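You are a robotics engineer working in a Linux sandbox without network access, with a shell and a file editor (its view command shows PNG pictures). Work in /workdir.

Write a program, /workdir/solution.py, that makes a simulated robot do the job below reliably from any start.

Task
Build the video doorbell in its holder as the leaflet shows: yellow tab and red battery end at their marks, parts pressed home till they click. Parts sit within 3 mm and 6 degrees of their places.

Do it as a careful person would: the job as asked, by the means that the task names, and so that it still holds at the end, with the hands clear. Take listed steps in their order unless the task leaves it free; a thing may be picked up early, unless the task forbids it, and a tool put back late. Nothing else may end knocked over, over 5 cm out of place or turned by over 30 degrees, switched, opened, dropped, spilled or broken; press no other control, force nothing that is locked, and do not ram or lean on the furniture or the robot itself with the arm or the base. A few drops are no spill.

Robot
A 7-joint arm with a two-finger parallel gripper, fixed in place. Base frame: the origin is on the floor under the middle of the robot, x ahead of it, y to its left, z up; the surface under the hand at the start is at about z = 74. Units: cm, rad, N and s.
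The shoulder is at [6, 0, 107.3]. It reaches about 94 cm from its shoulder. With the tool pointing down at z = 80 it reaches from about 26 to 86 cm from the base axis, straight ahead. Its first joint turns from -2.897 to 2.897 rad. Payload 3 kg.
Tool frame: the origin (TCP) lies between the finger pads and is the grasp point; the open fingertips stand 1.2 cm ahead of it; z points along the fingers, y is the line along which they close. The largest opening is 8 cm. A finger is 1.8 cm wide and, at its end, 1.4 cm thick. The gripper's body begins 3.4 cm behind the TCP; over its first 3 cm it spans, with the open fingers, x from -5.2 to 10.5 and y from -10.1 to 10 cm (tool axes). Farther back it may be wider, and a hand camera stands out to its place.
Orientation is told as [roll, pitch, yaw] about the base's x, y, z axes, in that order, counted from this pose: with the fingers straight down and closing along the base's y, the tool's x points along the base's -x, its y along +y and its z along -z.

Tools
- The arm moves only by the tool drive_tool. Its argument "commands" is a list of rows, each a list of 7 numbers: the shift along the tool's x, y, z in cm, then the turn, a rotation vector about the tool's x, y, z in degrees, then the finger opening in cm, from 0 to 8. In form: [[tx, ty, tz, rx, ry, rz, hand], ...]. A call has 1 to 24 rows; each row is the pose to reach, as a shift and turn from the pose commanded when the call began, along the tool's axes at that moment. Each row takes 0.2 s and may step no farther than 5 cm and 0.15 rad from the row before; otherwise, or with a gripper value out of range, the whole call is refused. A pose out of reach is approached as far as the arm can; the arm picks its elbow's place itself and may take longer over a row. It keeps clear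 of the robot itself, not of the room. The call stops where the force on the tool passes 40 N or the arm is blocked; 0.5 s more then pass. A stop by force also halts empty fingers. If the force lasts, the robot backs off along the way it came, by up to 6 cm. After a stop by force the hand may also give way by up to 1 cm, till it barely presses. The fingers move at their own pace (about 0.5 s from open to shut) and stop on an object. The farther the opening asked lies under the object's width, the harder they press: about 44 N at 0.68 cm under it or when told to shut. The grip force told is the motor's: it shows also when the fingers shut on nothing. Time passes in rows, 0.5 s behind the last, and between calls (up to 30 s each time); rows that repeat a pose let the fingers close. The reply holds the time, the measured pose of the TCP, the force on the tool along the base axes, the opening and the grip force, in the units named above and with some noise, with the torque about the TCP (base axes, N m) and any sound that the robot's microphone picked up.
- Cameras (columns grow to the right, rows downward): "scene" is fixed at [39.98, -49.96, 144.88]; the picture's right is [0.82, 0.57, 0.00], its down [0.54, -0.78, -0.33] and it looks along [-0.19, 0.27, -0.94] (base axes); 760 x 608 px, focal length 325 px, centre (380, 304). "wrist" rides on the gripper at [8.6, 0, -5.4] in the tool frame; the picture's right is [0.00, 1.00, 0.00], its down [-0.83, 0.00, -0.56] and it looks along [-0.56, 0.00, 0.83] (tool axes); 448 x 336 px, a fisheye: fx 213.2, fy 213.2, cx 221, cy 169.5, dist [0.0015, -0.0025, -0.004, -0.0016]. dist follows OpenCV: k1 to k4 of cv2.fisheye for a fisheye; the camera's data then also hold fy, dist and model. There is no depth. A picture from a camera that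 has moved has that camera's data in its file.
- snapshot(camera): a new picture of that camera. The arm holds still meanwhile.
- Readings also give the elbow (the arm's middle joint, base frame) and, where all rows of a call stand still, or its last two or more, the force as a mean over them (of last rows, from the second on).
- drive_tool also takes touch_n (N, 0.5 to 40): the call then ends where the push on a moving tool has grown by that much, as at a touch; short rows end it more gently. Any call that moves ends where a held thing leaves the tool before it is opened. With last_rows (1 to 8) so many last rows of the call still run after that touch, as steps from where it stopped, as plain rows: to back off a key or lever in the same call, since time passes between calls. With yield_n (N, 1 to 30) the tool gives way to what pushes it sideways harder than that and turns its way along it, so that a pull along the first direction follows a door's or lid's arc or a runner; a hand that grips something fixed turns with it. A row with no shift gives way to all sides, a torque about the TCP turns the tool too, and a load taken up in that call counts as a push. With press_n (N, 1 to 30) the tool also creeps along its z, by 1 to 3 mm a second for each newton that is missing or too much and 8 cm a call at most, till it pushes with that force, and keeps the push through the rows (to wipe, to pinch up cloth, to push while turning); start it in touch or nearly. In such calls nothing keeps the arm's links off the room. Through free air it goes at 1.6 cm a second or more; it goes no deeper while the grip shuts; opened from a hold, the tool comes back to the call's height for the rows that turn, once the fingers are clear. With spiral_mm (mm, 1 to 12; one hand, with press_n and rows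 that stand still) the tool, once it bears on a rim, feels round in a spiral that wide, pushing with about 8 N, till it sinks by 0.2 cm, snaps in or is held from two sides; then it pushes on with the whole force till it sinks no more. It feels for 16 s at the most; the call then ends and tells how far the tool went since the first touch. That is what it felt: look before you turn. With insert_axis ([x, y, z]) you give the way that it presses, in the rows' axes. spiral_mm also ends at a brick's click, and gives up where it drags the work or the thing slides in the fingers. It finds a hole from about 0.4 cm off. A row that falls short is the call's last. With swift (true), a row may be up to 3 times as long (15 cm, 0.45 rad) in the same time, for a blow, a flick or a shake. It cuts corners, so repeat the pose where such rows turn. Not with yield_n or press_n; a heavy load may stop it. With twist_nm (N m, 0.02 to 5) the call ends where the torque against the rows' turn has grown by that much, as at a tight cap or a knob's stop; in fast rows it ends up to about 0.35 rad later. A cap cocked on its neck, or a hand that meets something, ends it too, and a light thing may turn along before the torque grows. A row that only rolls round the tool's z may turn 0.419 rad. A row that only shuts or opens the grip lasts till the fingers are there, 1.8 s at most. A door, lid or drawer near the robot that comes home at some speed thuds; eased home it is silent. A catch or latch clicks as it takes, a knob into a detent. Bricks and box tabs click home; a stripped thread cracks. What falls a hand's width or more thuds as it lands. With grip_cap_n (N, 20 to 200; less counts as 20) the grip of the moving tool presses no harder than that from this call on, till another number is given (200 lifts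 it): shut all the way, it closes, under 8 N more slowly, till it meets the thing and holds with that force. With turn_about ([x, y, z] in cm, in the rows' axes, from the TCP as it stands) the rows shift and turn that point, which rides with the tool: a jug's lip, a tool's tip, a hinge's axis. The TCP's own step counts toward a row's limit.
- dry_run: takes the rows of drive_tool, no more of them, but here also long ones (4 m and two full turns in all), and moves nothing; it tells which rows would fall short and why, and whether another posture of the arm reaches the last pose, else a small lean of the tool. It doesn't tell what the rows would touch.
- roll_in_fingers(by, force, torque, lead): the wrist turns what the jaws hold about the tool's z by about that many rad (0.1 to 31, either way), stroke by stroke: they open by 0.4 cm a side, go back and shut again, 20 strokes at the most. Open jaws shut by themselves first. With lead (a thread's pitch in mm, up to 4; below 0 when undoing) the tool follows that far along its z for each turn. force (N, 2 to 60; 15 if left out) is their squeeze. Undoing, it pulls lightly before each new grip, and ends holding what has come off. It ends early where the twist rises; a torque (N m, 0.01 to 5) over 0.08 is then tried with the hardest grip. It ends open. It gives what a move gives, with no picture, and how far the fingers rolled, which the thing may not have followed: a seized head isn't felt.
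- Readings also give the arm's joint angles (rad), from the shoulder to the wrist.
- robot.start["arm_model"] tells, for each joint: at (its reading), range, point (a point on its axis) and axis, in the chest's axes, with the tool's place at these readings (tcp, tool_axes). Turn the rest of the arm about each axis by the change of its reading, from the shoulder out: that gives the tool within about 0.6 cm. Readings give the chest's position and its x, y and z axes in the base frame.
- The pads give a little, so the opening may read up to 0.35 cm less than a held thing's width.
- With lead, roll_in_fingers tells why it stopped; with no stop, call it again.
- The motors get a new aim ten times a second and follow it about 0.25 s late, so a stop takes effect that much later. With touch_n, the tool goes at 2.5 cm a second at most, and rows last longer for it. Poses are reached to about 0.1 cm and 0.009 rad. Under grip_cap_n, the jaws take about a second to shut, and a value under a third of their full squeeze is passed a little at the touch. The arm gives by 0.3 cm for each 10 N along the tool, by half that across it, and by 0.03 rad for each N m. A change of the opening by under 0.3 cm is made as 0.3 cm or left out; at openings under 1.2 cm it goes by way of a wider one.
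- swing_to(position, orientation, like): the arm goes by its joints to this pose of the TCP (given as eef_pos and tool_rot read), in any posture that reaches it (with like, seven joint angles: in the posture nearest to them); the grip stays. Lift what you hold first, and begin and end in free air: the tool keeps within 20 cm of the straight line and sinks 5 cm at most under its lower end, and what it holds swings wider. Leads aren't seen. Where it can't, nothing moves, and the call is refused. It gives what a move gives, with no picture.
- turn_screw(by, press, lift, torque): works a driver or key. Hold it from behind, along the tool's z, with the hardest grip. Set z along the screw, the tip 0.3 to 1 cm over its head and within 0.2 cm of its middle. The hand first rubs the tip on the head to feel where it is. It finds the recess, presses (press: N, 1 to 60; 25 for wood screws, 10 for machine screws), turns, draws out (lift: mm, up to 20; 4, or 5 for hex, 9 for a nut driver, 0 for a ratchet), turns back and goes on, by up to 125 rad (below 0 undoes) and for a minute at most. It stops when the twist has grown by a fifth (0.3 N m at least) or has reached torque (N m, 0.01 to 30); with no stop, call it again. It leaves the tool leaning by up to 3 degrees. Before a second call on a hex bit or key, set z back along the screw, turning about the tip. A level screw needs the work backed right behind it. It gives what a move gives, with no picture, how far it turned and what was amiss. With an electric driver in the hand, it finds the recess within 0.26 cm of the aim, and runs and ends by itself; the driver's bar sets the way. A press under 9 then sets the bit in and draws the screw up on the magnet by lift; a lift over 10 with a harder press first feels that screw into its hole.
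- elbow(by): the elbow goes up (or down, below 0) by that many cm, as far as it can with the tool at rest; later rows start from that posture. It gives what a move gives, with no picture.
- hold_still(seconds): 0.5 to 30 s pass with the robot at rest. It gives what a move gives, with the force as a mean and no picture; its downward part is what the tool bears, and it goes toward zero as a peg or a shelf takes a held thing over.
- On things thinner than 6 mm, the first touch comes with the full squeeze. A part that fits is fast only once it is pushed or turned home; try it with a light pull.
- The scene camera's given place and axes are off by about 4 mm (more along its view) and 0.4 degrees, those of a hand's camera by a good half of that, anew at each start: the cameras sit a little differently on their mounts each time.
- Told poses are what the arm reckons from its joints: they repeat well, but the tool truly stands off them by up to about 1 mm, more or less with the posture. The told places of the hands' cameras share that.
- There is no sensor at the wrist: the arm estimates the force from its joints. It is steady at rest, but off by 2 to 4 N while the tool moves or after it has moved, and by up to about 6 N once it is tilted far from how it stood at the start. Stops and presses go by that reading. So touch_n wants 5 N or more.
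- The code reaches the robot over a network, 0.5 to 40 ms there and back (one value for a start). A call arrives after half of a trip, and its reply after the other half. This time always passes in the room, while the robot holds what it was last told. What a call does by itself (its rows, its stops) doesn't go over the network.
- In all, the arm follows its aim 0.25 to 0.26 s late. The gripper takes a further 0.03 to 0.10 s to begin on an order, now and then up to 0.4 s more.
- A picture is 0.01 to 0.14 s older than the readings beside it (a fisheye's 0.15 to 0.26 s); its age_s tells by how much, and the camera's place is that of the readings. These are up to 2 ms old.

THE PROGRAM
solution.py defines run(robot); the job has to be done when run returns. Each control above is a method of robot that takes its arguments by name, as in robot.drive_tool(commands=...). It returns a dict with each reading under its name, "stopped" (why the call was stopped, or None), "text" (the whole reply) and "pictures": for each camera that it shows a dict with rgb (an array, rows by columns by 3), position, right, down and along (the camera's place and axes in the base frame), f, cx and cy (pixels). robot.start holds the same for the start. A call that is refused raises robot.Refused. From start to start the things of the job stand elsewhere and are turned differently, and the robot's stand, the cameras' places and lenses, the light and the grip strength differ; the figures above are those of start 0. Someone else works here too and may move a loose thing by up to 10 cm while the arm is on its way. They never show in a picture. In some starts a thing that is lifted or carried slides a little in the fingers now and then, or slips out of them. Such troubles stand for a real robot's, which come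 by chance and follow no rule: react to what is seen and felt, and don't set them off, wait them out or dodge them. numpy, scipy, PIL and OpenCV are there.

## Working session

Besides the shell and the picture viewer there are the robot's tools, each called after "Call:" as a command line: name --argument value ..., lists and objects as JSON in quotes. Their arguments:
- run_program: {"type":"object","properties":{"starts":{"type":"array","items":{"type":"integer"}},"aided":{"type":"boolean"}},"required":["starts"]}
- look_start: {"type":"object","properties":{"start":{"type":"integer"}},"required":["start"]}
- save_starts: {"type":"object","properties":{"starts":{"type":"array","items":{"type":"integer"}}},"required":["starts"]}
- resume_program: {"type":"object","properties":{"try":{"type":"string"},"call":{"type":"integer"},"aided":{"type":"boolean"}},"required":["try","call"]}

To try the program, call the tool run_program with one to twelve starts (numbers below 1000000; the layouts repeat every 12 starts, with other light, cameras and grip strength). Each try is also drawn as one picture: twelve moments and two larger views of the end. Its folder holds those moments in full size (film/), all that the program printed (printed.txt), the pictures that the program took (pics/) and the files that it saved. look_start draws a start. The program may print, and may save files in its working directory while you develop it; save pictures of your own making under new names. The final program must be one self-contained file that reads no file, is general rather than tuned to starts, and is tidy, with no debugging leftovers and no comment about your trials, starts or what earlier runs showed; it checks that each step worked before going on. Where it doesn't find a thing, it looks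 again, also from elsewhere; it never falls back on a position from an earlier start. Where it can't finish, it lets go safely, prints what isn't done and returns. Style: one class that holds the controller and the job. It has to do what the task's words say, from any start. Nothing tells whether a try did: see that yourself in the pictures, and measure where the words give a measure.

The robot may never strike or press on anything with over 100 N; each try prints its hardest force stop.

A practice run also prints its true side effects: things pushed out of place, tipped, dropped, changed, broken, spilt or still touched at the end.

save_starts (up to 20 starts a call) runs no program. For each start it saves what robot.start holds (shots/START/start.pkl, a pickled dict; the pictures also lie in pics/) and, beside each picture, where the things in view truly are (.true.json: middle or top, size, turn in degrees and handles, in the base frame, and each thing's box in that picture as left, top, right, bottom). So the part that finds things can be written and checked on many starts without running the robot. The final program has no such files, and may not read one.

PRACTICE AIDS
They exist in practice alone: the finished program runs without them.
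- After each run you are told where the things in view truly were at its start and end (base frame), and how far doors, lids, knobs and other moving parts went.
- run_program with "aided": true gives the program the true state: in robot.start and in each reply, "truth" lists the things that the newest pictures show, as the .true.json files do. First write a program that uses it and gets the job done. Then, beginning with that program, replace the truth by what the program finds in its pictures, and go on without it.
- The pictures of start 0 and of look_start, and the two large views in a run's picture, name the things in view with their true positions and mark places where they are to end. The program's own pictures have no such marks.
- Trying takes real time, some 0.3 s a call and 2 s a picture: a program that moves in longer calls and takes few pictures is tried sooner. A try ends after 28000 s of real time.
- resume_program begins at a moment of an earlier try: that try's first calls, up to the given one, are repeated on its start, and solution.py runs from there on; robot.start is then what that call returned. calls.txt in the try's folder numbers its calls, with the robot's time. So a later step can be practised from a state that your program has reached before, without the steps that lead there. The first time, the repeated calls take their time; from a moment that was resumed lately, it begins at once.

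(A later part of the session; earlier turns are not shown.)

```bash
cd /workdir/src; cat c_vision.py
```

```text
    # ------------------------------------------------------------------ pictures

    def develop(self, picture, tool, opening):
        """A wrist picture with its colours told relative to the table and to the local light."""
        rgb = picture["rgb"].astype(np.float32)
        logs = np.log(cv2.GaussianBlur(rgb, (0, 0), 0.7) + 8)
        tones = np.dstack([logs[..., 1], logs[..., 0] - logs[..., 1], logs[..., 2] - logs[..., 1]])
        if self.mount is None:
            axes = Rotation.from_matrix(np.c_[picture["right"], picture["down"], picture["along"]])
            self.mount = np.linalg.inv(tool) @ frame(picture["position"], axes.as_rotvec())
        view = Record(tool=tool, opening=opening, dist=picture["dist"],
                      focus=np.array([picture["f"], picture["fy"]]), middle=np.array([picture["cx"], picture["cy"]]),
                      rgb=cv2.GaussianBlur(rgb, (0, 0), 0.6))
        view.usable = self.unhidden(view, rgb.shape[:2])
        if self.cast is None:
            self.cast = self.table_cast(tones[view.usable > 0])
        tones[..., 1:] -= self.cast
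        light = tones[..., 0] + 0.12 * (tones[..., 1] > 0.3)
        ground = view.usable * ((np.linalg.norm(tones[..., 1:], axis=2) < 0.06)
                                | (np.linalg.norm(tones[..., 1:] - TRAY_TONE[1:], axis=2) < 0.08))
        level = np.median(light[ground > 0]) if ground.any() else np.median(light)
        for _ in range(2):
            weight = ground * (light > level - 0.35) + np.float32(1e-3) * (ground == 0)
            sums = cv2.resize(np.dstack([weight * np.where(ground, light, level), weight]).astype(np.float32),
                              None, fx=0.25, fy=0.25, interpolation=cv2.INTER_AREA)
            sums = cv2.resize(cv2.GaussianBlur(sums, (0, 0), 6), light.shape[::-1])
            level = sums[..., 0] / sums[..., 1]
        tones[..., 0] -= level
        view.tones = tones
        return view

    @staticmethod
    def table_cast(tones):
        """The commonest hue among those that a khaki table can have."""
        counts, reds, blues = np.histogram2d(tones[:, 1], tones[:, 2], (np.arange(-0.1, 0.25, 0.01),
                                                                        np.arange(-0.4, -0.06, 0.01)))
        i, j = np.unravel_index(cv2.GaussianBlur(counts, (0, 0), 1.5).argmax(), counts.shape)
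        near = np.linalg.norm(tones[:, 1:] - [reds[i], blues[j]], axis=1) < 0.05
        return np.median(tones[near, 1:], axis=0)

    def unhidden(self, view, size):
        """1 where the picture shows the room, 0 on the gripper and outside the fisheye's circle."""
        mask = np.zeros(size, np.uint8)
        cv2.circle(mask, tuple(int(x) for x in view.middle), int(1.07 * view.focus[0]), 1, -1)
        for sign in (-1, 1):
            for sections in (FINGER[:2], FINGER[1:3], FINGER[2:]):
                corners = [(sx * x, sign * (view.opening / 2 + y), z) for z, x, *ys in sections
                           for y in ys for sx in (-1, 1)]
                pixels = self.project(view, carry(view.tool, corners)).astype(np.int32)
                cv2.fillConvexPoly(mask, cv2.convexHull(pixels), 0)
        edge = self.project(view, carry(view.tool, [(3.3, y, -3.3) for y in np.linspace(-12, 12, 13)]))
        cv2.fillPoly(mask, [np.r_[edge, [[size[1], size[0]], [0, size[0]]]].astype(np.int32)], 0)
        return mask.astype(np.float32)

    def eye(self, view):
        return (view.tool @ self.mount)[:3, 3]

    def project(self, view, points, mount=None):
        """The pixels at which points of the base frame appear."""
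        camera = view.tool @ (self.mount if mount is None else mount)
        local = (points - camera[:3, 3]) @ camera[:3, :3]
        off_axis = np.maximum(np.hypot(local[..., 0], local[..., 1]), 1e-9)
        angle = np.arctan2(off_axis, local[..., 2])
        radius = angle * np.polyval([*view.dist[::-1], 1], np.minimum(angle, 1.3) ** 2)
        return view.middle + view.focus * local[..., :2] * (radius / off_axis)[..., None]

    @staticmethod
    def sample(image, pixels, interpolation=cv2.INTER_LINEAR):
        return cv2.remap(image, pixels.astype(np.float32), None, interpolation)

    def grid(self, view, middle, reach, scale):
        """The pixels of a level square grid with `scale` cells a cm; its rows follow y."""
        ticks = np.arange(-int(reach * scale), int(reach * scale) + 1) / scale
        return self.project(view, middle + np.dstack(np.meshgrid(ticks, ticks, [0.0])))

    def colours(self, view, middle, reach, scale):
        """The share of each colour in the cells of a grid, 0 where they are hidden."""
        pixels = self.grid(view, middle, reach, scale)
        tones = self.sample(view.tones, pixels)
        distances = tones ** 2 @ SPREADS.T ** -2 - 2 * tones @ (MEANS / SPREADS ** 2).T + ((MEANS / SPREADS) ** 2).sum(1)
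        shares = (1 + distances / 6) ** -4.5 / SPREADS.prod(1) ** 0.5
        return np.float32(shares / shares.sum(2, keepdims=True)) * self.sample(view.usable, pixels)[..., None]

    # ------------------------------------------------------------------ shapes in pictures

    @staticmethod
    def flatten(points, eye, middle, cells, scale):
        """Where points fall on a level grid around `middle`, seen from `eye`."""
        stretch = (eye[2] - middle[2]) / np.maximum(eye[2] - points[..., 2:], 1.0)
        return (eye[:2] + (points[..., :2] - eye[:2]) * stretch - middle[:2]) * scale + cells

    def paint(self, shape, pose, eye, middle, reach, scale):
        """The surface labels that a thing in this pose casts on a grid."""
        cells = int(reach * scale)
        labels = np.zeros((2 * cells + 1, 2 * cells + 1), np.uint8)
        local_eye = carry(np.linalg.inv(pose), eye)

        def fill(outline, label):
            cv2.fillConvexPoly(labels, np.int32(outline * 16), label, shift=4)

        def rims(part):
            return self.flatten(carry(pose, part.rims), eye, middle, cells, scale).astype(np.float32)

        for part in sorted(shape, key=lambda b: (-abs(local_eye[2] - b.heights[0]), -np.hypot(*(local_eye[:2] - b.at)))):
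            low, high = rims(part)
            beneath = labels.copy() if part.hole else None
            fill(cv2.convexHull(np.r_[low, high]), part.side)
            if part.side == MIRROR and pose[2, 2] < 0.7:
                skyward = np.tile(part.normals @ pose[2, :3] > 0.5, 2)
                fill(cv2.convexHull(np.r_[low, high][skyward]) if skyward.any() else low, part.top)
            elif local_eye[2] > part.heights[1]:
                fill(high, part.top)
            if part.hole and not part.heights[0] < local_eye[2] < part.heights[1]:
                low, high = (cv2.convexHull(rim) for rim in rims(part.hole))
                area, floor = cv2.intersectConvexConvex(low, high)
                if area > 1:
                    gap = cv2.fillConvexPoly(np.zeros_like(labels), np.int32(floor * 16), 1, shift=4)
                    np.copyto(labels, beneath, where=gap > 0)
        width = 2 * int(np.ceil(0.35 * scale)) + 1
        grown = cv2.dilate(np.uint8(labels > 0), cv2.getStructuringElement(cv2.MORPH_ELLIPSE, (width, width)))
        labels[(grown > 0) & (labels == 0)] = AROUND
        return labels

    @staticmethod
    def span(shape):
        """The middle of a shape in its own frame, and the reach of a grid that holds its picture."""
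        points = np.vstack([part.rims.reshape(-1, 3) for part in shape])
        height = points[:, 2].max()
        return np.array([0, 0, height / 2]), 1.08 * np.hypot(points[:, 0], points[:, 1]).max() + 0.8 * height + 0.4

    def match(self, shape, views, poses, slack, scale, tilting=False, first=AROUND):
        """The pose, shifted level by up to `slack`, that the colours favour, and how well it agrees (up to 1).

        Only the surfaces from the label `first` on have a say.
        """
        core, reach = self.span(shape)
        middle = carry(poses[0], core)
        margin = int(slack * scale)
        wide = (int(reach * scale) + margin + 0.5) / scale
        shares = [self.colours(view, middle, wide, scale) for view in views]
        votes = [np.ascontiguousarray((share @ VOTES).transpose(2, 0, 1)) for share in shares]

        def rate(pose):
            total, masks = np.zeros((2 * margin + 1, 2 * margin + 1), np.float32), []
            for view, vote in zip(views, votes):
                labels = self.paint(shape, pose, self.eye(view), middle, reach, scale)
                masks.append(labels >= SOLID)
                for label in np.flatnonzero(np.bincount(labels.ravel())[first:]) + first:
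                    total += cv2.matchTemplate(vote[label], np.float32(labels == label), cv2.TM_CCORR)
            _, score, _, cell = cv2.minMaxLoc(total)
            return score, pose, cell, masks

        best = max(map(rate, poses), key=lambda rated: rated[0])
        radius = reach - 1.6 * core[2]
        for step in (0.6, 0.3, 0.15) if tilting else ():
            for _ in range(4):
                pose, angle = best[1], min(step / radius, step / 2)
                changes = [frame((0, 0, sign * step)) @ pose for sign in (-1, 1)]
                changes += [pose @ frame(core, turn) @ frame(-core) for turn in angle * np.r_[np.eye(3), -np.eye(3)]]
                best = max([best, *map(rate, changes)], key=lambda rated: rated[0])
                if best[1] is pose:
                    break
        score, pose, (i, j), masks = best
        seen = sum(share[j:j + len(mask), i:i + len(mask)][mask].sum() for share, mask in zip(shares, masks))
        whole = np.mean([mask.sum() for mask in masks])
        return Record(pose=frame(((i - margin) / scale, (j - margin) / scale, 0)) @ pose,
                      agreement=score / max(seen, 0.6 * whole, scale ** 2 * len(views) * (first == AROUND) * 1.5, 1))

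    def borders(self, shape, pose, view):
        """Points and tangents (own frame) of the colour borders that a view should show, and the colour steps."""
        eye = self.eye(view)
        local_eye = carry(np.linalg.inv(pose), eye)
        points, tangents, owners = [], [], []
        for part, sign in [(part, 1) for part in shape] + [(part.hole, -1) for part in shape if part.hole]:
            facing = sign * ((local_eye - part.rims[0]) * part.normals).sum(1) > 0
            along = np.cross([0, 0, 1.0], part.normals)
            tall = np.ptp(part.heights) > 0.1
            pieces = [(part.rims[0], along, (facing & tall) | (local_eye[2] < part.heights[0])),
                      (part.rims[1], along, facing | (local_eye[2] > part.heights[1]))]
            if np.ptp(part.heights) > 0.5 and sign > 0:
                pieces += [(part.rims[0] + share * (part.rims[1] - part.rims[0]), 0 * along + [0, 0, 1],
                            facing != np.roll(facing, 1)) for share in (0.2, 0.4, 0.6, 0.8)]
            for rim, tangent, visible in pieces:
                points.append(rim[visible])
                tangents.append(tangent[visible])
                owners.append(np.tile([part.side, part.top], (visible.sum(), 1)))
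        points, tangents, owners = np.vstack(points), np.vstack(tangents), np.vstack(owners)

        core, reach = self.span(shape)
        middle, scale = carry(pose, core), min(24, 210 / reach)
        labels = self.paint(shape, pose, eye, middle, reach, scale)
        cells, ahead = (self.flatten(carry(pose, x), eye, middle, len(labels) // 2, scale)
                        for x in (points, points + 0.01 * tangents))
        across = unit(ahead - cells)[:, ::-1] * [1, -1]
        sides = np.stack([self.sample(labels, (cells + sign * 1.8 * across)[None], cv2.INTER_NEAREST)[0]
                          for sign in (1, -1)], axis=1)
        keep = ((sides[:, 0] != sides[:, 1]) & (sides.max(1) >= SOLID) & (sides != VAGUE).all(1)
                & (sides[:, :, None] == owners[:, None]).any((1, 2)))

        pixels = self.grid(view, middle, reach, scale / 3)
        labels = cv2.resize(labels, pixels.shape[:2], interpolation=cv2.INTER_NEAREST_EXACT)
        rgb, usable = self.sample(view.rgb, pixels), self.sample(view.usable, pixels) > 0.99
        tints = np.full((len(LABELS), 3), np.nan)
        for label in np.unique(labels[usable & (labels >= SOLID)]):
            tints[label] = np.median(rgb[usable & (labels == label)], axis=0)
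        return points[keep], tangents[keep], tints[sides[keep]]

    def trace(self, shape, pose, view, radius):
        """Finds a shape's borders within `radius` pixels: own points, pixels found, normals and weights."""
        points, tangents, tints = self.borders(shape, pose, view)
        pixels = self.project(view, carry(pose, points))
        along = unit(self.project(view, carry(pose, points + 0.01 * tangents)) - pixels)
        normals = along[:, ::-1] * [1, -1]
        steps = np.arange(-radius - 1.5, radius + 1.6, 0.5)
        lines = pixels[:, None] + steps[:, None] * normals[:, None]
        shown = self.sample(view.usable, lines).min(1) > 0.99 if len(points) else []
        if not np.any(shown):
            return np.zeros((0, 3)), np.zeros((0, 2)), np.zeros((0, 2)), np.zeros(0)
        points, pixels, along, normals, lines, tints = (x[shown] for x in (points, pixels, along, normals, lines, tints))
        profiles = np.mean([self.sample(view.rgb, lines + side * along[:, None], cv2.INTER_CUBIC)
                            for side in (-1, 0, 1)], axis=0)
        tints = np.where(np.isnan(tints), profiles[:, [0, -1]], tints)
        change = tints[:, 1] - tints[:, 0]
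        slopes = np.einsum("nsc,nc->ns", profiles[:, 2:] - profiles[:, :-2], unit(change))
        inner = slopes[:, 1:-1]
        peaks = inner * (inner >= slopes[:, 2:]) * (inner >= slopes[:, :-2]) * np.exp(-0.5 * (steps[2:-2] / radius) ** 2)
        rows, k = np.arange(len(points)), peaks.argmax(1)
        before, top, after = slopes[rows, k], slopes[rows, k + 1], slopes[rows, k + 2]
        offsets = steps[k + 2] + 0.25 * np.clip((before - after) / np.minimum(before - 2 * top + after, -1e-6), -1, 1)
        weights = (peaks.max(1) > 0) * np.clip((top - 1.5) / 10, 0, 1)
        return points, pixels + offsets[:, None] * normals, normals, weights

    def refine(self, shape, views, pose, spread, radii=(3, 2, 1.5, 1.5), calibrate=False):
        """Fits a pose, and if asked the camera's mount, to the borders in the views.

        `spread` tells how far the given pose may be off along and about its own axes.
        Returns the pose and the share of the borders that were found where it puts them.
        """
        spread = np.r_[spread, [0.3] * 3 + [0.01] * 3] if calibrate else np.array(spread)
        state, mount = np.zeros(len(spread)), self.mount

        def unpack(x):
            return pose @ frame(x[:3], x[3:6]), mount @ frame(x[6:9], x[9:]) if calibrate else mount

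        def misses(x):
            trial, trial_mount = unpack(x)
            return np.concatenate([((self.project(view, carry(trial, points), trial_mount) - found) * normals).sum(1)
                                   for view, (points, found, normals, _) in zip(views, traces)])

        for radius in radii:
            traces = [self.trace(shape, unpack(state)[0], view, radius) for view in views]
            trust = np.concatenate([trace[3] for trace in traces])
            miss = misses(state)
            slope = np.column_stack([(misses(state + 1e-4 * axis) - miss) / 1e-4 for axis in np.eye(len(state))])
            for _ in range(4):
                weights = trust / (1 + (miss / (0.3 * radius)) ** 2)
                step = np.linalg.solve(slope.T * weights @ slope + np.diag(spread ** -2.0),
                                       -slope.T @ (weights * miss) - state / spread ** 2)
                state, miss = state + step, miss + slope @ step
            self.mount = unpack(state)[1]
        return unpack(state)[0], np.sum((trust > 0) & (np.abs(miss) < 1)) / max(len(miss), 10)

    @staticmethod
    def strokes(view):
        """The direction and strength of the edges in a view, whichever side of them is the brighter."""
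        slopes = cv2.Sobel(view.rgb, cv2.CV_32F, 1, 0) + 1j * cv2.Sobel(view.rgb, cv2.CV_32F, 0, 1)
        strokes = (slopes ** 2 / (np.abs(slopes) + 20) ** 1.5).sum(2)
        return np.float32(np.dstack([strokes.real, strokes.imag]))

    def steadiness(self, points, before, after):
        """1 if what filled the hull of these points stays put from one view to the other, less if it shifts."""
        hull = cv2.fillConvexPoly(np.zeros_like(before.usable), cv2.convexHull(np.int32(self.project(before, points))), 1)
        mask = cv2.dilate(hull, np.ones((5, 5))) * cv2.erode(before.usable, np.ones((5, 5)))
        pattern = (self.strokes(before) * mask[..., None])[14:-14, 14:-14]
        scores = cv2.matchTemplate(self.strokes(after), pattern, cv2.TM_CCORR)
        return scores[13:16, 13:16].max() / max(scores.max(), 1e-6)

    # ------------------------------------------------------------------ finding things

    def sharpness(self, view, points):
        """How well a view shows these places of the table: best from close by and from straight above."""
        rays = self.eye(view) - points
        return rays[..., 2] ** 4 / (rays ** 2).sum(-1) ** 3

    def mosaic(self, views, middle, reach, scale=3):
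        """The colours around a place, each cell mainly from the view that shows it best."""
        middle = np.array([middle[0], middle[1], TABLE_Z + 1.5])
        ticks = np.arange(-int(reach * scale), int(reach * scale) + 1) / scale
        places = middle + np.dstack(np.meshgrid(ticks, ticks, [0.0]))
        total = sum(self.colours(view, middle, reach, scale) * self.sharpness(view, places)[..., None] ** 3
                    for view in views)
        shares = np.float32(total / np.maximum(total.sum(2, keepdims=True), 1e-30))
        shares = {hue: shares[..., HUES == hue].sum(2) for hue in HUES}
        bare = cv2.erode(np.uint8(shares["ground"] + shares["tray"] + shares["blend"] > 0.5), np.ones((3, 3)))
        table = np.zeros_like(bare)
        if bare.any():
            outline = max(cv2.findContours(bare, cv2.RETR_EXTERNAL, cv2.CHAIN_APPROX_SIMPLE)[0], key=cv2.contourArea)
            cv2.fillConvexPoly(table, cv2.convexHull(outline), 1)
        table = cv2.erode(table, np.ones((2 * scale + 1, 2 * scale + 1))) > 0
        table &= (distance_out(places) > NEAREST - 3) & (distance_out(places) < FARTHEST)
        return Record(views=views, places=places, scale=scale, shares=shares, table=table)

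    def spots(self, name, mosaic, toppled=False):
        """The places where a thing's colour gathers on the bare table, the likeliest first."""
        hues = {LOOKS[name][0], *(("dark", "pale") if toppled else ())}
        size = max(np.prod(part.half) for part in SHAPES[name]) ** 0.5 * mosaic.scale
        gathered = cv2.GaussianBlur(sum(mosaic.shares[hue] for hue in hues), (0, 0), 0.8 * size)
        ground = cv2.GaussianBlur(mosaic.shares["ground"] + mosaic.shares["tray"], (0, 0), 1.3 * size + 3)
        highest = cv2.dilate(gathered, np.ones((4 * mosaic.scale + 1, 4 * mosaic.scale + 1)))
        peaks = (gathered == highest) & (gathered > 0.03) & mosaic.table
        return mosaic.places[peaks][np.argsort(-(gathered * ground)[peaks])]

    def best_views(self, views, place, count):
        """The views that show a place best."""
        patch = place + np.dstack(np.meshgrid([-1.5, 0, 1.5], [-1.5, 0, 1.5], [0.0]))
        worth = [self.sharpness(view, place) * self.sample(view.usable, self.project(view, patch)).mean() ** 4
                 for view in views]
        return [views[k] for k in np.argsort(worth)[::-1][:count] if worth[k] >= 0.1 * max(worth)]

    def without(self, views, names):
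        """The same views with these things blanked out."""
        copies = []
        for view in views:
            usable = view.usable.copy()
            for name in set(names) & set(self.poses):
                for part in SHAPES[name]:
                    for rim in np.linspace(*part.rims, 4):
                        points = np.maximum(carry(self.poses[name], rim), (-np.inf, -np.inf, TABLE_Z))
                        pixels = np.int32(self.project(view, points))
                        cv2.fillPoly(usable, [pixels], 0)
                        cv2.polylines(usable, [pixels], True, 0, 4)
            copies.append(Record(**{**vars(view), "usable": usable}))
        return copies

    def changes(self, view, before):
        """A view in which the holder and its parts pass for bare table wherever they look as before."""
        now, then, near = np.log(view.rgb + 8), np.log(before.rgb + 8), np.ones((5, 5))
        now -= np.median((now - then)[view.usable > 0], axis=0)
        changed = np.uint8(np.maximum(now - cv2.dilate(then, near), cv2.erode(then, near) - now).max(2) > 0.18)
        changed = cv2.morphologyEx(cv2.medianBlur(changed, 3), cv2.MORPH_CLOSE, np.ones((7, 7)))
        work = self.without([view], ["holder", "shell", *(set(PARTS) - set(self.loose))])[0].usable < view.usable
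        same = work & (cv2.dilate(changed, np.ones((3, 3))) == 0)
        return Record(**{**vars(view), "tones": np.where(same[..., None], np.float32(MEANS[0]), view.tones)})

    def recognise(self, name, views, place, posture=(0, 0, 0), tilting=False, aloft=False):
        """The best match of a thing near a place, lying in a posture on the table, in a tray or, `aloft`, higher."""
        shape, posture = SHAPES[name], frame(turn=posture)
        core, reach = self.span(shape)
        full = LOOKS[name][1] if abs(posture[2, 2]) > 0.99 else 2 * np.pi
        height = -carry(posture, self.corners(name) - core)[:, 2].min()
        levels = np.arange(0.8, 4.2, 0.8) if aloft else (0, TRAY_FLOOR) if reach < 6 else (TRAY_FLOOR * (reach < 11),)
        poses = [frame((place[0], place[1], TABLE_Z + level + height), yaw * UP) @ posture @ frame(-core)
                 for level in levels for yaw in np.linspace(0, full, max(1, int(full * reach)), endpoint=False)]
        return self.match(shape, views, poses, 0.5 + 0.35 * reach + 1.5 * aloft, min(10, 36 / reach), tilting)

    def middle(self, name, pose=None):
        return carry(self.poses[name] if pose is None else pose, self.span(SHAPES[name])[0])

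    def sightings(self, name, mosaic, count):
        """A thing's level fits at the likeliest spots of a mosaic, the best first, with scores of up to 2."""
        found = []
        for place in self.spots(name, mosaic)[:count]:
            views = self.best_views(mosaic.views, place, 2)
            match = self.recognise(name, views, place)
            if match.agreement > -0.3:
                pose, support = self.refine(SHAPES[name], views, match.pose, (1, 1, 0.3, 0.003, 0.003, 0.1), (4, 2, 1.5))
                found.append(Record(name=name, pose=pose, score=match.agreement + support))
        return sorted(found, key=lambda sighting: -sighting.score)

    def note_furniture(self, views):
        """Notes where the trays and the leaflet stand around the holder."""
        holder = self.poses["holder"]
        self.trays = []
        for tray in self.sightings("tray", self.mosaic(views, holder[:3, 3], 55, 2), 4):
            if tray.score > 1 and all(np.linalg.norm((tray.pose - other)[:3, 3]) > 15 for other in self.trays):
                self.trays.append(tray.pose)
        if holder[:3, 1] @ (holder[:3, 3] - SHOULDER) < 0:
            holder = holder @ frame(turn=np.pi * UP)
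        shape, foot, slope = SHAPES["leaflet foot"], holder @ frame((0, 18, 0.3)), frame(turn=(LEAFLET_SLOPE, 0, 0))
        match = self.match(shape, views[1:4], [foot @ frame(turn=yaw * UP) @ slope for yaw in np.arange(-0.4, 0.41, 0.03)],
                           18, 2)
        if match.agreement > 0.2:
            fits = [self.refine(shape, views, match.pose @ frame((side, 0, 0)), (1, 0.5, 0.5, 0.003, 0.03, 0.03),
                                (6, 4, 3, 2)) for side in (-3, -1.5, 0, 1.5, 3)]
            self.poses["leaflet"] = max(fits, key=lambda fit: fit[1])[0]

    def note_parts(self, views, middle, reach, least):
        """Notes the loose parts around a place, each at the spot that suits it best, and returns their names."""
        noted = []
        for group in (["board", "cover"], [name for name in PARTS if name not in ("board", "cover")]):
            group = [name for name in group if name in self.loose]
            known = [name for name in self.poses if name not in self.loose or name in noted]
            mosaic = self.mosaic(self.without(views, known), middle, reach)
            found = [sighting for name in group for sighting in self.sightings(name, mosaic, 10 if reach > 20 else 4)]
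            for sighting in sorted(found, key=lambda sighting: -sighting.score):
                name, place = sighting.name, self.middle(sighting.name, sighting.pose)
                if (sighting.score > least and name not in noted
                        and all(np.linalg.norm(self.middle(other) - place) > 2 for other in noted)):
                    noted.append(name)
                    self.poses[name] = sighting.pose
        return noted

    def wrong_way_up(self, name, views, pose):
        """Whether the end faces in sight are patterned where they should be plain, or the other way round."""
        wrong = []
        for view, end in product(views, (0, 1) if name in PATTERNED else ()):
            patch = lattice((-0.5, 0.5), (-0.5, 0.5), [SHAPES[name][-1].heights[end]] * 2, step=0.07)
            pixels = self.project(view, carry(pose, patch))[None]
            facing = unit(self.eye(view) - pose[:3, 3]) @ pose[:3, 2] * (2 * end - 1)
            if facing > 0.35 and self.sample(view.usable, pixels).min() > 0.99:
                contrast = np.log(self.sample(view.rgb[..., 0], pixels) + 8).std()
                wrong.append((contrast > 0.1) != (end == PATTERNED[name]))
        return 2 * sum(wrong) > len(wrong)

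    def fit(self, name, views, pose, level):
        """A part's pose fitted from a rough one, with a score of about 2 at the most.

        A `level` part keeps a face parallel to the table.
        """
        shape, freedom = SHAPES[name], np.full(3, 0.2)
        if level:
            axis, core = np.abs(pose[2, :3]).argmax(), self.middle(name, pose)
            turn = np.cross(pose[:3, axis] * np.sign(pose[2, axis]), UP)
            pose = frame(core, unit(turn) * np.arcsin(np.linalg.norm(turn))) @ frame(-core) @ pose
            freedom[np.arange(3) != axis] = 0.003
        pose, support = self.refine(shape, views, pose, (0.5, 0.5, 0.5, *freedom), (4, 3, 2, 1.5, 1.5))
        agreement = self.match(shape, views, [pose], 0, min(16, 100 / self.span(shape)[1])).agreement
        lowest = min(pose[2, 3], carry(pose, self.corners(name))[:, 2].min()) - TABLE_Z
        rests = level and np.abs(lowest - np.array([0, TRAY_FLOOR, TRAY_RIM])).min() < 0.22
        score = support + agreement + 0.2 * rests - 0.5 * self.wrong_way_up(name, views, pose)
        return Record(pose=pose, level=rests, score=score + 0.08 * pose[:3, 2] @ self.upward.get(name, UP))

    def measure(self, name, views, place, aloft=False):
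        """The best fit of a part near a place, whether it stands, leans or has toppled."""
        fits = []
        for posture in POSTURES[:POSTURE_COUNTS.get(name)]:
            for level in (True, False):
                fits.append(self.fit(name, views, self.recognise(name, views, place, posture, not level, aloft).pose, level))
            if np.abs(fits[-1].pose[2, :3]).max() > 0.995:
                fits.append(self.fit(name, views, fits[-1].pose, level=True))
            best = max(fits, key=lambda fit: fit.score)
            if best.score > 1.7 and tilt(best.pose) < 0.1:
                break
        self.fits = fits
        return best
```

```bash
cd /workdir/src; cat d_search.py
```

```text
    # ------------------------------------------------------------------ looking around

    def look(self, goal=None):
        if goal is not None:
            self.travel(goal)
            if abs(self.reading["joint angles"][2]) > 0.6:
                self.reading = self.robot.elbow(by=10)
        picture = self.robot.snapshot(camera="wrist")["pictures"]["wrist"]
        return self.develop(picture, self.measured(), self.reading["opening"])

    def find_holder(self):
        """Turns the camera on the spot till it sees the holder."""
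        place = self.tool[:3, 3].copy()
        for turn in (None, 0, 0.8, -0.8, 1.6, -1.6):
            self.cast = None
            view = self.look(None if turn is None else tool_pose(place, azimuth(place) + turn))
            found = self.sightings("holder", self.mosaic([view], place, 75, 2), 4)
            if found and found[0].score > 0.65:
                self.poses["holder"] = found[0].pose
                return
        raise RuntimeError("the holder is not in sight")

    def survey(self, stagger=0.0):
        """Views of the whole work place, from two arcs around the robot."""
        holder = self.poses["holder"][:3, 3]
        away = distance_out(holder)
        views = []
        for radius, arcs in ((away - 21, (-37, -18, 0, 18, 37)), (min(away, 68), (43, 22, 0, -22, -43))):
            for arc in arcs:
                angle = azimuth(holder) + (arc - stagger * np.sign(arc)) / radius
                place = SHOULDER + max(NEAREST, radius - stagger / 2) * heading(angle)
                views.append(self.look(tool_pose((*place[:2], TABLE_Z + 22), angle)))
        return views

    def calibrate(self):
        """Looks at the holder from all sides, for its exact pose and for the camera's true place on the hand."""
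        shape, holder = SHAPES["holder"], self.poses["holder"]
        outward = azimuth(holder[:3, 3])
        outward += wrap(2 * (np.arctan2(holder[1, 1], holder[0, 1]) - outward)) / 2
        views = []
        for quarter, height, ahead in ((-1, 8, 0), (-1, 15, 3), (0, 15, 2), (0, 7, 0), (1, 8, 0), (1, 15, 3), (2, 9, 0)):
            yaw = outward + quarter * np.pi / 2
            views.append(self.look(tool_pose(holder[:3, 3] + height * UP + ahead * heading(yaw), yaw)))
        holder, support = self.refine(shape, views, holder, (1, 1, 0.003, 0.003, 0.003, 0.1),
                                      (8, 6, 4, 3, 2, 1.5, 1.5), calibrate=True)
        if support < 0.5:
            raise RuntimeError("the holder could not be measured")
        pins = self.match(shape[-2:], views, [holder, holder @ frame(turn=np.pi * UP)], 0, 20)
        self.poses["holder"] = self.poses["shell"] = pins.pose

    def take_stock(self):
        """Finds the holder and all that lies around it."""
        self.find_holder()
        holder = self.poses["holder"][:3, 3]
        outward = azimuth(holder)
        self.cast = None
        view = self.look(tool_pose(holder + 24 * UP - 5 * heading(outward), outward))
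        found = self.sightings("holder", self.mosaic([view], holder, 25), 2)
        if not found or found[0].score < 1:
            raise RuntimeError("the holder is not in sight")
        self.poses["holder"] = frame((*found[0].pose[:2, 3], TABLE_Z)) @ frame(-found[0].pose[:3, 3]) @ found[0].pose
        views = self.survey()
        self.note_furniture(views)
        self.calibrate()
        self.note_furniture(views)
        self.note_parts(views, holder, 55, 0.7)
        self.work_views = self.look_at(holder, 5)

    def viewpoint(self, place, side):
        """A pose that shows a place from close by and from one side."""
        outward, holder = azimuth(place), self.poses["holder"][:3, 3]
        aside = (place - holder) @ heading(azimuth(holder) + np.pi / 2)
        side = np.clip(aside + side, -SIDEWAYS, SIDEWAYS) - aside
        for back in range(20):
            pose = tool_pose((*place[:2], TABLE_Z + 10.5 + back / 2), outward)
            pose[:3, 3] += (2 - back) * heading(outward) + side * heading(outward + np.pi / 2)
            if self.strain(pose) < 0.7 and self.clearance([pose], 8) > 1:
                break
        return pose

    def look_at(self, place, spread):
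        """Two views of a place, from the nearer side first."""
        self.hand = 8.0
        nearer = np.sign(azimuth(self.tool[:3, 3]) - azimuth(place)) or 1
        return [self.look(self.viewpoint(place, side * nearer)) for side in (spread, -spread)]

    def best_fit(self, name, views, spots, aloft=False):
        """A part's best fit at any of some spots, with its views, or None if none will do."""
        best = None
        for spot in spots:
            fit = self.measure(name, views, spot, aloft)
            if fit.score > (best.score if best else 0.9):
                best, fit.views, fit.aloft = fit, views, aloft
            if fit.score > 1.4:
                break
        return best

    def unclaimed(self, name, spots):
        """The spots at which no other part is known to lie."""
        places = [self.middle(other) for other in self.loose if other != name and other in self.poses]
        return [spot for spot in spots if all(np.linalg.norm((spot - place)[:2]) > 1.5 for place in places)]

    def inspect(self, name, place):
        """Looks for a part on the table around a place, and again from over it if it lies off to one side."""
        for _ in range(3):
            views = self.look_at(place, 6)
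            noted = self.note_parts(views, place, 14, 1.0)
            others = [other for other in self.poses if other != name and (other in noted or other not in self.loose)]
            views = self.without(views, others)
            spots = self.unclaimed(name, self.spots(name, self.mosaic(views, place, 14), toppled=True))
            found = self.best_fit(name, views, [self.middle(name)] if name in noted else spots[:3])
            if not found:
                return None
            found.others, seen_at = others, self.middle(name, found.pose)
            if np.linalg.norm((seen_at - place)[:2]) < 3:
                return found
            place = seen_at
        return None

    def inspect_work(self, name):
        """Looks for a part that lies on the holder, by what has changed there."""
        self.hand = 8.0
        views = self.without([self.changes(self.look(before.tool), before) for before in self.work_views],
                             {"leaflet", *self.loose} - {name})
        spots = self.spots(name, self.mosaic(views, self.poses["holder"][:3, 3], 14), toppled=True)
        over = self.distance(SHAPES["holder"], carry(np.linalg.inv(self.poses["holder"]), spots) * (1, 1, 0)) < 1
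        return self.best_fit(name, views, self.unclaimed(name, spots[over])[:2], aloft=True)

    def search(self, name):
        """Surveys the work place anew and follows up what may be the part."""
        self.poses.pop(name, None)
        views, holder = self.survey(self.random.uniform(0, 8)), self.poses["holder"][:3, 3]
        self.note_furniture(views)
        noted = self.note_parts(views, holder, 55, 0.7)
        leads = [self.middle(name)] if name in noted else []
        claimed = [other for other in self.poses if other != name and (other in noted or other not in self.loose)]
        mosaic = self.mosaic(self.without(views, claimed), holder, 55)
        leads += self.unclaimed(name, self.spots(name, mosaic, toppled=True))[:4]
        return next(filter(None, (self.inspect(name, place) for place in leads)), None)

    def locate(self, name):
        """Finds a part: where it was last seen, else on the holder, else anywhere."""
        found = self.inspect(name, self.middle(name)) if name in self.poses else None
        if not found or found.score < 1.3:
            found = max(filter(None, [found, self.inspect_work(name)]), key=lambda fit: fit.score, default=None)
        found = found or self.search(name)
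        if not found:
            raise RuntimeError(f"the {name} is not in sight")
        self.poses[name] = found.pose
        return found
```

```bash
cd /workdir/src; cat e_job.py
```

```text
    # ------------------------------------------------------------------ taking and setting down

    def grasp(self, name, number, flip, departures):
        """A way to take a part as it lies, with a cost for all but the room around it."""
        hold, part = PARTS[name].grips[number], self.poses[name]
        turn, pitch, twist, roll, along, aside, off, shallower, wider = departures
        if LOOKS[name][1] == 0:
            part, turn, twist = part @ frame(turn=turn * UP), 0, 0
        elif hold.across is None:
            twist = 0
        else:
            turn = hold.across - Y
        pads = part @ frame(hold.at, (turn + flip) * UP) @ frame((along * hold.leeway, 0, 0))
        hand = frame(turn=(0, pitch, 0)) @ TOOL_DOWN @ frame((aside, 0, hold.depth * (1 - abs(shallower)) - FINGERTIP))
        tool = pads @ frame((0, off, 0), (roll, 0, twist)) @ hand
        direct = number == 0 and not np.any(departures[1:-1])
        lean, strain = np.pi - tilt(tool), self.strain(tool)
        cost = (3 * (not direct) + 0.3 * number + COSTS @ np.abs(departures) + lean + 1.5 * strain
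                + 30 * (max(0, lean - 0.85) + max(0, strain - 0.9))
                + 0.1 * abs(self.yaw_and_lean(tool)[0] - azimuth(tool[:3, 3]) - 0.4))
        return Record(name=name, kind=(number, flip), departures=departures, direct=direct, cost=cost, strain=strain,
                      tool=tool, pose=np.linalg.inv(pads @ hand) @ part, width=hold.width, twist=twist,
                      opening=hold.width + 1.1 + 2 * wider + 1.5 * abs(twist))

    def ranked(self, grasps):
        """Grasps by their whole cost, which counts the room that they leave on the way in."""
        rooms = [self.rooms([grasp.tool @ frame((0, 0, -back)) for grasp in grasps], [grasp.opening for grasp in grasps])
                 for back in (0, 1.2)]
        for grasp, room in zip(grasps, np.min(rooms, axis=0)):
            grasp.room = room
            grasp.cost += 10 * max(0, 0.3 - room) + 30 * max(0, 0.12 - room)
        return sorted(grasps, key=lambda grasp: grasp.cost)

    def plan_grasp(self, name):
        """The grasp with which the part goes in. Without room for that, it searches for one to move the part."""
        kinds = list(product(range(len(PARTS[name].grips)), (0, np.pi)))
        turns = np.arange(24) * np.pi / 12 if PARTS[name].grips[0].across is None else [0]
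        best = self.ranked([self.grasp(name, *kind, np.r_[turn, np.zeros(len(RANGES) - 2), wider])
                            for kind in kinds[:2] for turn in turns for wider in (0, -0.25)])[:1]
        if best[0].cost > 3:
            for kind in kinds:
                tries = self.random.uniform(-RANGES, RANGES, (2500, len(RANGES)))
                tries[:, 2:] *= self.random.random((len(tries), len(RANGES) - 2))
                elite = sorted((self.grasp(name, *kind, row) for row in tries), key=lambda grasp: grasp.cost)
                elite = self.ranked(elite[:600])[:20]
                for step in 0.5 * 0.75 ** np.arange(8):
                    tries = np.repeat([grasp.departures for grasp in elite], 12, axis=0)
                    tries += step * np.minimum(RANGES, 0.6) * self.random.normal(size=tries.shape)
                    offspring = self.ranked([self.grasp(name, *kind, row) for row in np.clip(tries, -RANGES, RANGES)])
                    elite = sorted(elite + offspring, key=lambda grasp: grasp.cost)[:20]
                best.append(elite[0])
        best = min(best, key=lambda grasp: grasp.cost)
        if best.room < -0.1 or best.strain > 1.2:
            raise RuntimeError(f"there is no room to take the {name}")
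        return best

    def doubt(self, sign):
        """Ends an attempt on a sign of trouble in the pictures, unless the same sign ended the attempt before."""
        repeated, self.setback = sign == self.setback, None
        if not repeated:
            raise RuntimeError(sign)

    def approach(self, name):
        """Finds a part and brings the open fingers over it. Returns the grasp, trued by a last look."""
        found = self.locate(name)
        views, fit = found.views, found
        for _ in range(3):
            grasp, planned = self.plan_grasp(name), self.poses[name]
            self.hand = grasp.opening
            view = self.look(grasp.tool @ frame((0, 0, -6.5)))
            if found.aloft:
                grasp.direct = False
                break
            views = [*views, *self.without([view], found.others)]
            fit = self.fit(name, views, planned, fit.level)
            if self.refine(SHAPES[name], [view], fit.pose, np.full(6, 1e-3), (2,))[1] < 0.35:
                self.doubt(f"the {name} is not where it was")
            rival = self.measure(name, views, self.middle(name, fit.pose)) if fit.score < 1.7 else fit
            if rival.score < fit.score + 0.05:
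                self.poses[name], grasp.tool = fit.pose, fit.pose @ np.linalg.inv(planned) @ grasp.tool
                break
            self.poses[name], fit = rival.pose, rival
        return grasp

    def pick(self, name):
        """Finds a part, takes it and lifts it."""
        grasp = self.approach(name)
        if not (self.move(grasp.tool @ frame((0, 0, -2.2)), 2.2) and self.feel(grasp.tool, 0.45, 7, 0.28)):
            self.snags += [self.measured() @ frame((0, side * (grasp.opening / 2 + 0.7), FINGERTIP)) @ TOOL_DOWN
                           for side in (-1, 1)]
            raise RuntimeError(f"a finger met something beside the {name}")
        self.hand = 0.0
        self.stay(7, grip_cap_n=20 if name == "seal" else 45)
        opening, play = self.reading["opening"], 0.3 + 2 * abs(grasp.twist)
        if not max(0.15, grasp.width - play if grasp.direct else 0.4 * grasp.width) < opening < grasp.width + play:
            raise RuntimeError(f"the fingers did not close on the {name} as planned")
        miss = (np.linalg.inv(grasp.tool) @ self.measured())[:3, 3]
        grasp.pose, grasp.width, grasp.view = frame(-miss * (1, 0, 1)) @ grasp.pose, opening, self.look()
        self.held, self.upward[name] = grasp, UP
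        del self.poses[name]
        self.lift()

    def lift(self):
        """Raises the hand, with what it holds, clear of the things on the table."""
        points = carry(self.tool, FINGER_POINTS)
        if self.held:
            points = np.r_[points, carry(self.tool @ self.held.pose, self.corners(self.held.name))]
        distance = TABLE_Z + CARRY_HEIGHT - points[:, 2].min()
        if distance > 0:
            self.rise(distance)

    def has_slid(self):
        """Whether the held part has moved in the fingers since they closed on it."""
        held = self.held
        return self.steadiness(carry(held.view.tool @ held.pose, self.corners(held.name)), held.view, self.look()) < 0.7

    def release(self):
        name, self.hand = self.held.name, self.held.opening
        self.poses[name], self.held = self.measured() @ self.held.pose, None
        self.upward[name] = self.poses[name][:3, 2]
        self.stay(4)
        self.move(self.tool @ frame((0, 0, -2.5)), 1.3)
        self.lift()

    def resting_pose(self):
        """The tool's pose with the held part on a free spot before the holder, as upright as the hand allows."""
        name, holder = self.held.name, self.poses["holder"][:3, 3]
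        outward = azimuth(holder)
        spots = carry(frame(holder, outward * UP), lattice((-21, -9), (-24, 24), (0.5, 0.5), step=1.5))
        room = self.room_at(spots, self.span(SHAPES[name])[1] + 4)
        spot = spots[np.argmax(room - 0.05 * np.linalg.norm(spots - holder, axis=1))]
        turn, lean = self.yaw_and_lean(np.linalg.inv(self.held.pose))
        options = []
        for leaning, yaw in product(np.linspace(min(np.linalg.norm(lean), 0.95), 0, 10),
                                    outward + np.arange(-3, 6) * np.pi / 6):
            tool = tool_pose(spot, yaw, leaning * carry(frame(turn=(yaw - turn) * UP), unit(lean)))
            corners = carry(tool @ self.held.pose, self.corners(name))
            tool[:3, 3] += (*(spot - corners.mean(0))[:2], TABLE_Z + 0.25 - corners[:, 2].min())
            if self.strain(tool) < 0.5 and self.clearance([tool], self.held.opening) > 0.2:
                options.append((0.05 * abs(yaw - self.yaw_and_lean(self.tool)[0]) - leaning, len(options), tool))
        return min(options)[2] if options else tool_pose(spot + 2 * UP, outward)

    def put_down(self):
        """Sets the held part down gently; where it meets something above the table, it tries elsewhere."""
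        for _ in range(3):
            goal = self.resting_pose()
            self.lift()
            self.travel(frame(CARRY_HEIGHT * UP) @ goal)
            self.move(frame(3.0 * UP) @ goal, 2.5)
            if self.feel(frame(-0.9 * UP) @ goal, 0.3, 5, 1.6):
                break
            self.snags.append(frame((*goal[:2, 3], TABLE_Z + 1)))
        self.release()

    # ------------------------------------------------------------------ fitting

    def seat(self, name):
        return self.poses["holder"] @ frame(PARTS[name].seat)

    def height(self):
        """How high the held part's underside is over the table."""
        return (self.measured() @ self.held.pose)[2, 3] - self.poses["holder"][2, 3]

    def insert(self):
        """Brings the held part to its seat, feels for the way in and presses it home."""
        name = self.held.name
        part = PARTS[name]
        seats = [self.seat(name) @ frame(turn=turn * UP) for turn in ((0,) if LOOKS[name][1] else (0, np.pi))]
        seat = min(seats, key=lambda seat: abs(self.yaw_and_lean(seat @ np.linalg.inv(self.held.pose))[0]
                                               - azimuth(seat[:3, 3]) - np.pi / 4))
        push = -UP - BENDING * heading(azimuth(seat[:3, 3]))

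        def tool_at(height):
            return frame((height - part.seat[2]) * UP) @ seat @ np.linalg.inv(self.held.pose)

        self.travel(tool_at(CARRY_HEIGHT + 0.3))
        if self.has_slid():
            self.doubt(f"the {name} slid in the fingers")
        self.clicked = False
        for _ in range(2):
            for gap in (1.4, 1.0):
                self.move(tool_at(part.rim + gap), 1.0)
            unloaded = self.reading["force"][2]
            self.feel(tool_at(part.seat[2] - 0.5), 0.2, 6, part.rim - part.seat[2] + 0.7)
            if self.height() > part.lodged and not self.clicked:
                self.stay(3, press_n=10, spiral_mm=4)
            astray = np.linalg.norm((self.measured() @ self.held.pose - seat)[:2, 3]) > 0.35
            if part.clicks and not self.clicked and not astray and self.height() < part.lodged + 0.25:
                self.stay(12, press_n=28, insert_axis=(unit(push) @ self.tool[:3, :3]).tolist())
            lodged = self.height() < part.lodged
            self.move(frame(-push * max(self.reading["force"][2] - unloaded - 4, 0) / STIFFNESS) @ self.tool)
            if self.clicked if part.clicks else lodged:
                return
            self.rise(part.rim + 1.4 - self.height(), 0.5)
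        raise RuntimeError(f"the {name} did not go home")

    def sits(self, name, views):
        """Whether the views show a part in its seat."""
        shape, seat = SHAPES[name], self.seat(name)
        pose = self.refine(shape, views, seat, (0.2, 0.2, 0.2, 0.05, 0.05, 0.05))[0]
        agreement = self.match(shape, views, [pose], 0, min(16, 100 / self.span(shape)[1]), first=SOLID).agreement
        return agreement > 0.35 and np.linalg.norm((pose - seat)[:3, 3]) < 0.4 and tilt(pose) < 0.13

    def review(self, name):
        """Makes sure that a part just fitted sits in its place; in doubt it looks again from elsewhere."""
        place = self.seat(name)[:3, 3]
        views = self.look_at(place, 5)
        if PARTS[name].clicks and not self.clicked:
            raise RuntimeError(f"the {name} came loose")
        sideways = (tool_pose((*place[:2], TABLE_Z + 10), azimuth(place) + turn) for turn in (np.pi / 2, -np.pi / 2))
        if not (self.sits(name, views) or self.sits(name, [self.look(stand) for stand in sideways])):
            raise RuntimeError(f"the {name} does not sit in its place")
        self.poses[name], self.work_views = self.seat(name), views

    def install(self, name):
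        """Fits one part. After a setback it is set down, sought anew and taken again."""
        for _ in range(14):
            try:
                if self.held:
                    self.put_down()
                self.pick(name)
                if self.held.direct:
                    self.insert()
                    self.release()
                    self.review(name)
                    self.loose.remove(name)
                    return
            except RuntimeError as setback:
                print(f"Setback: {setback}.")
                self.setback = str(setback)
                self.back_off()
        raise RuntimeError(f"the {name} would not go in")

    def back_off(self):
        """Frees empty fingers from what is around them and raises them."""
        if not self.held:
            self.hand = min(8.0, self.reading["opening"] + 0.8)
            self.stay(3)
            self.move(self.tool @ frame((0, 0, -2.5)), 1.3)
            self.lift()

    def build(self):
        try:
            self.take_stock()
            for name in PARTS:
                self.install(name)
            print("The doorbell is built.")
        except (RuntimeError, self.robot.Refused) as trouble:
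            print(f"Stopped: {trouble}. Not fitted: {', '.join(self.loose)}.")
            with suppress(RuntimeError, self.robot.Refused):
                if self.held:
                    self.put_down()
        with suppress(RuntimeError, self.robot.Refused):
            self.rise(max(0.0, TABLE_Z + 20 - self.tool[2, 3]), 4.0)


def run(robot):
    Doorbell(robot).build()
```

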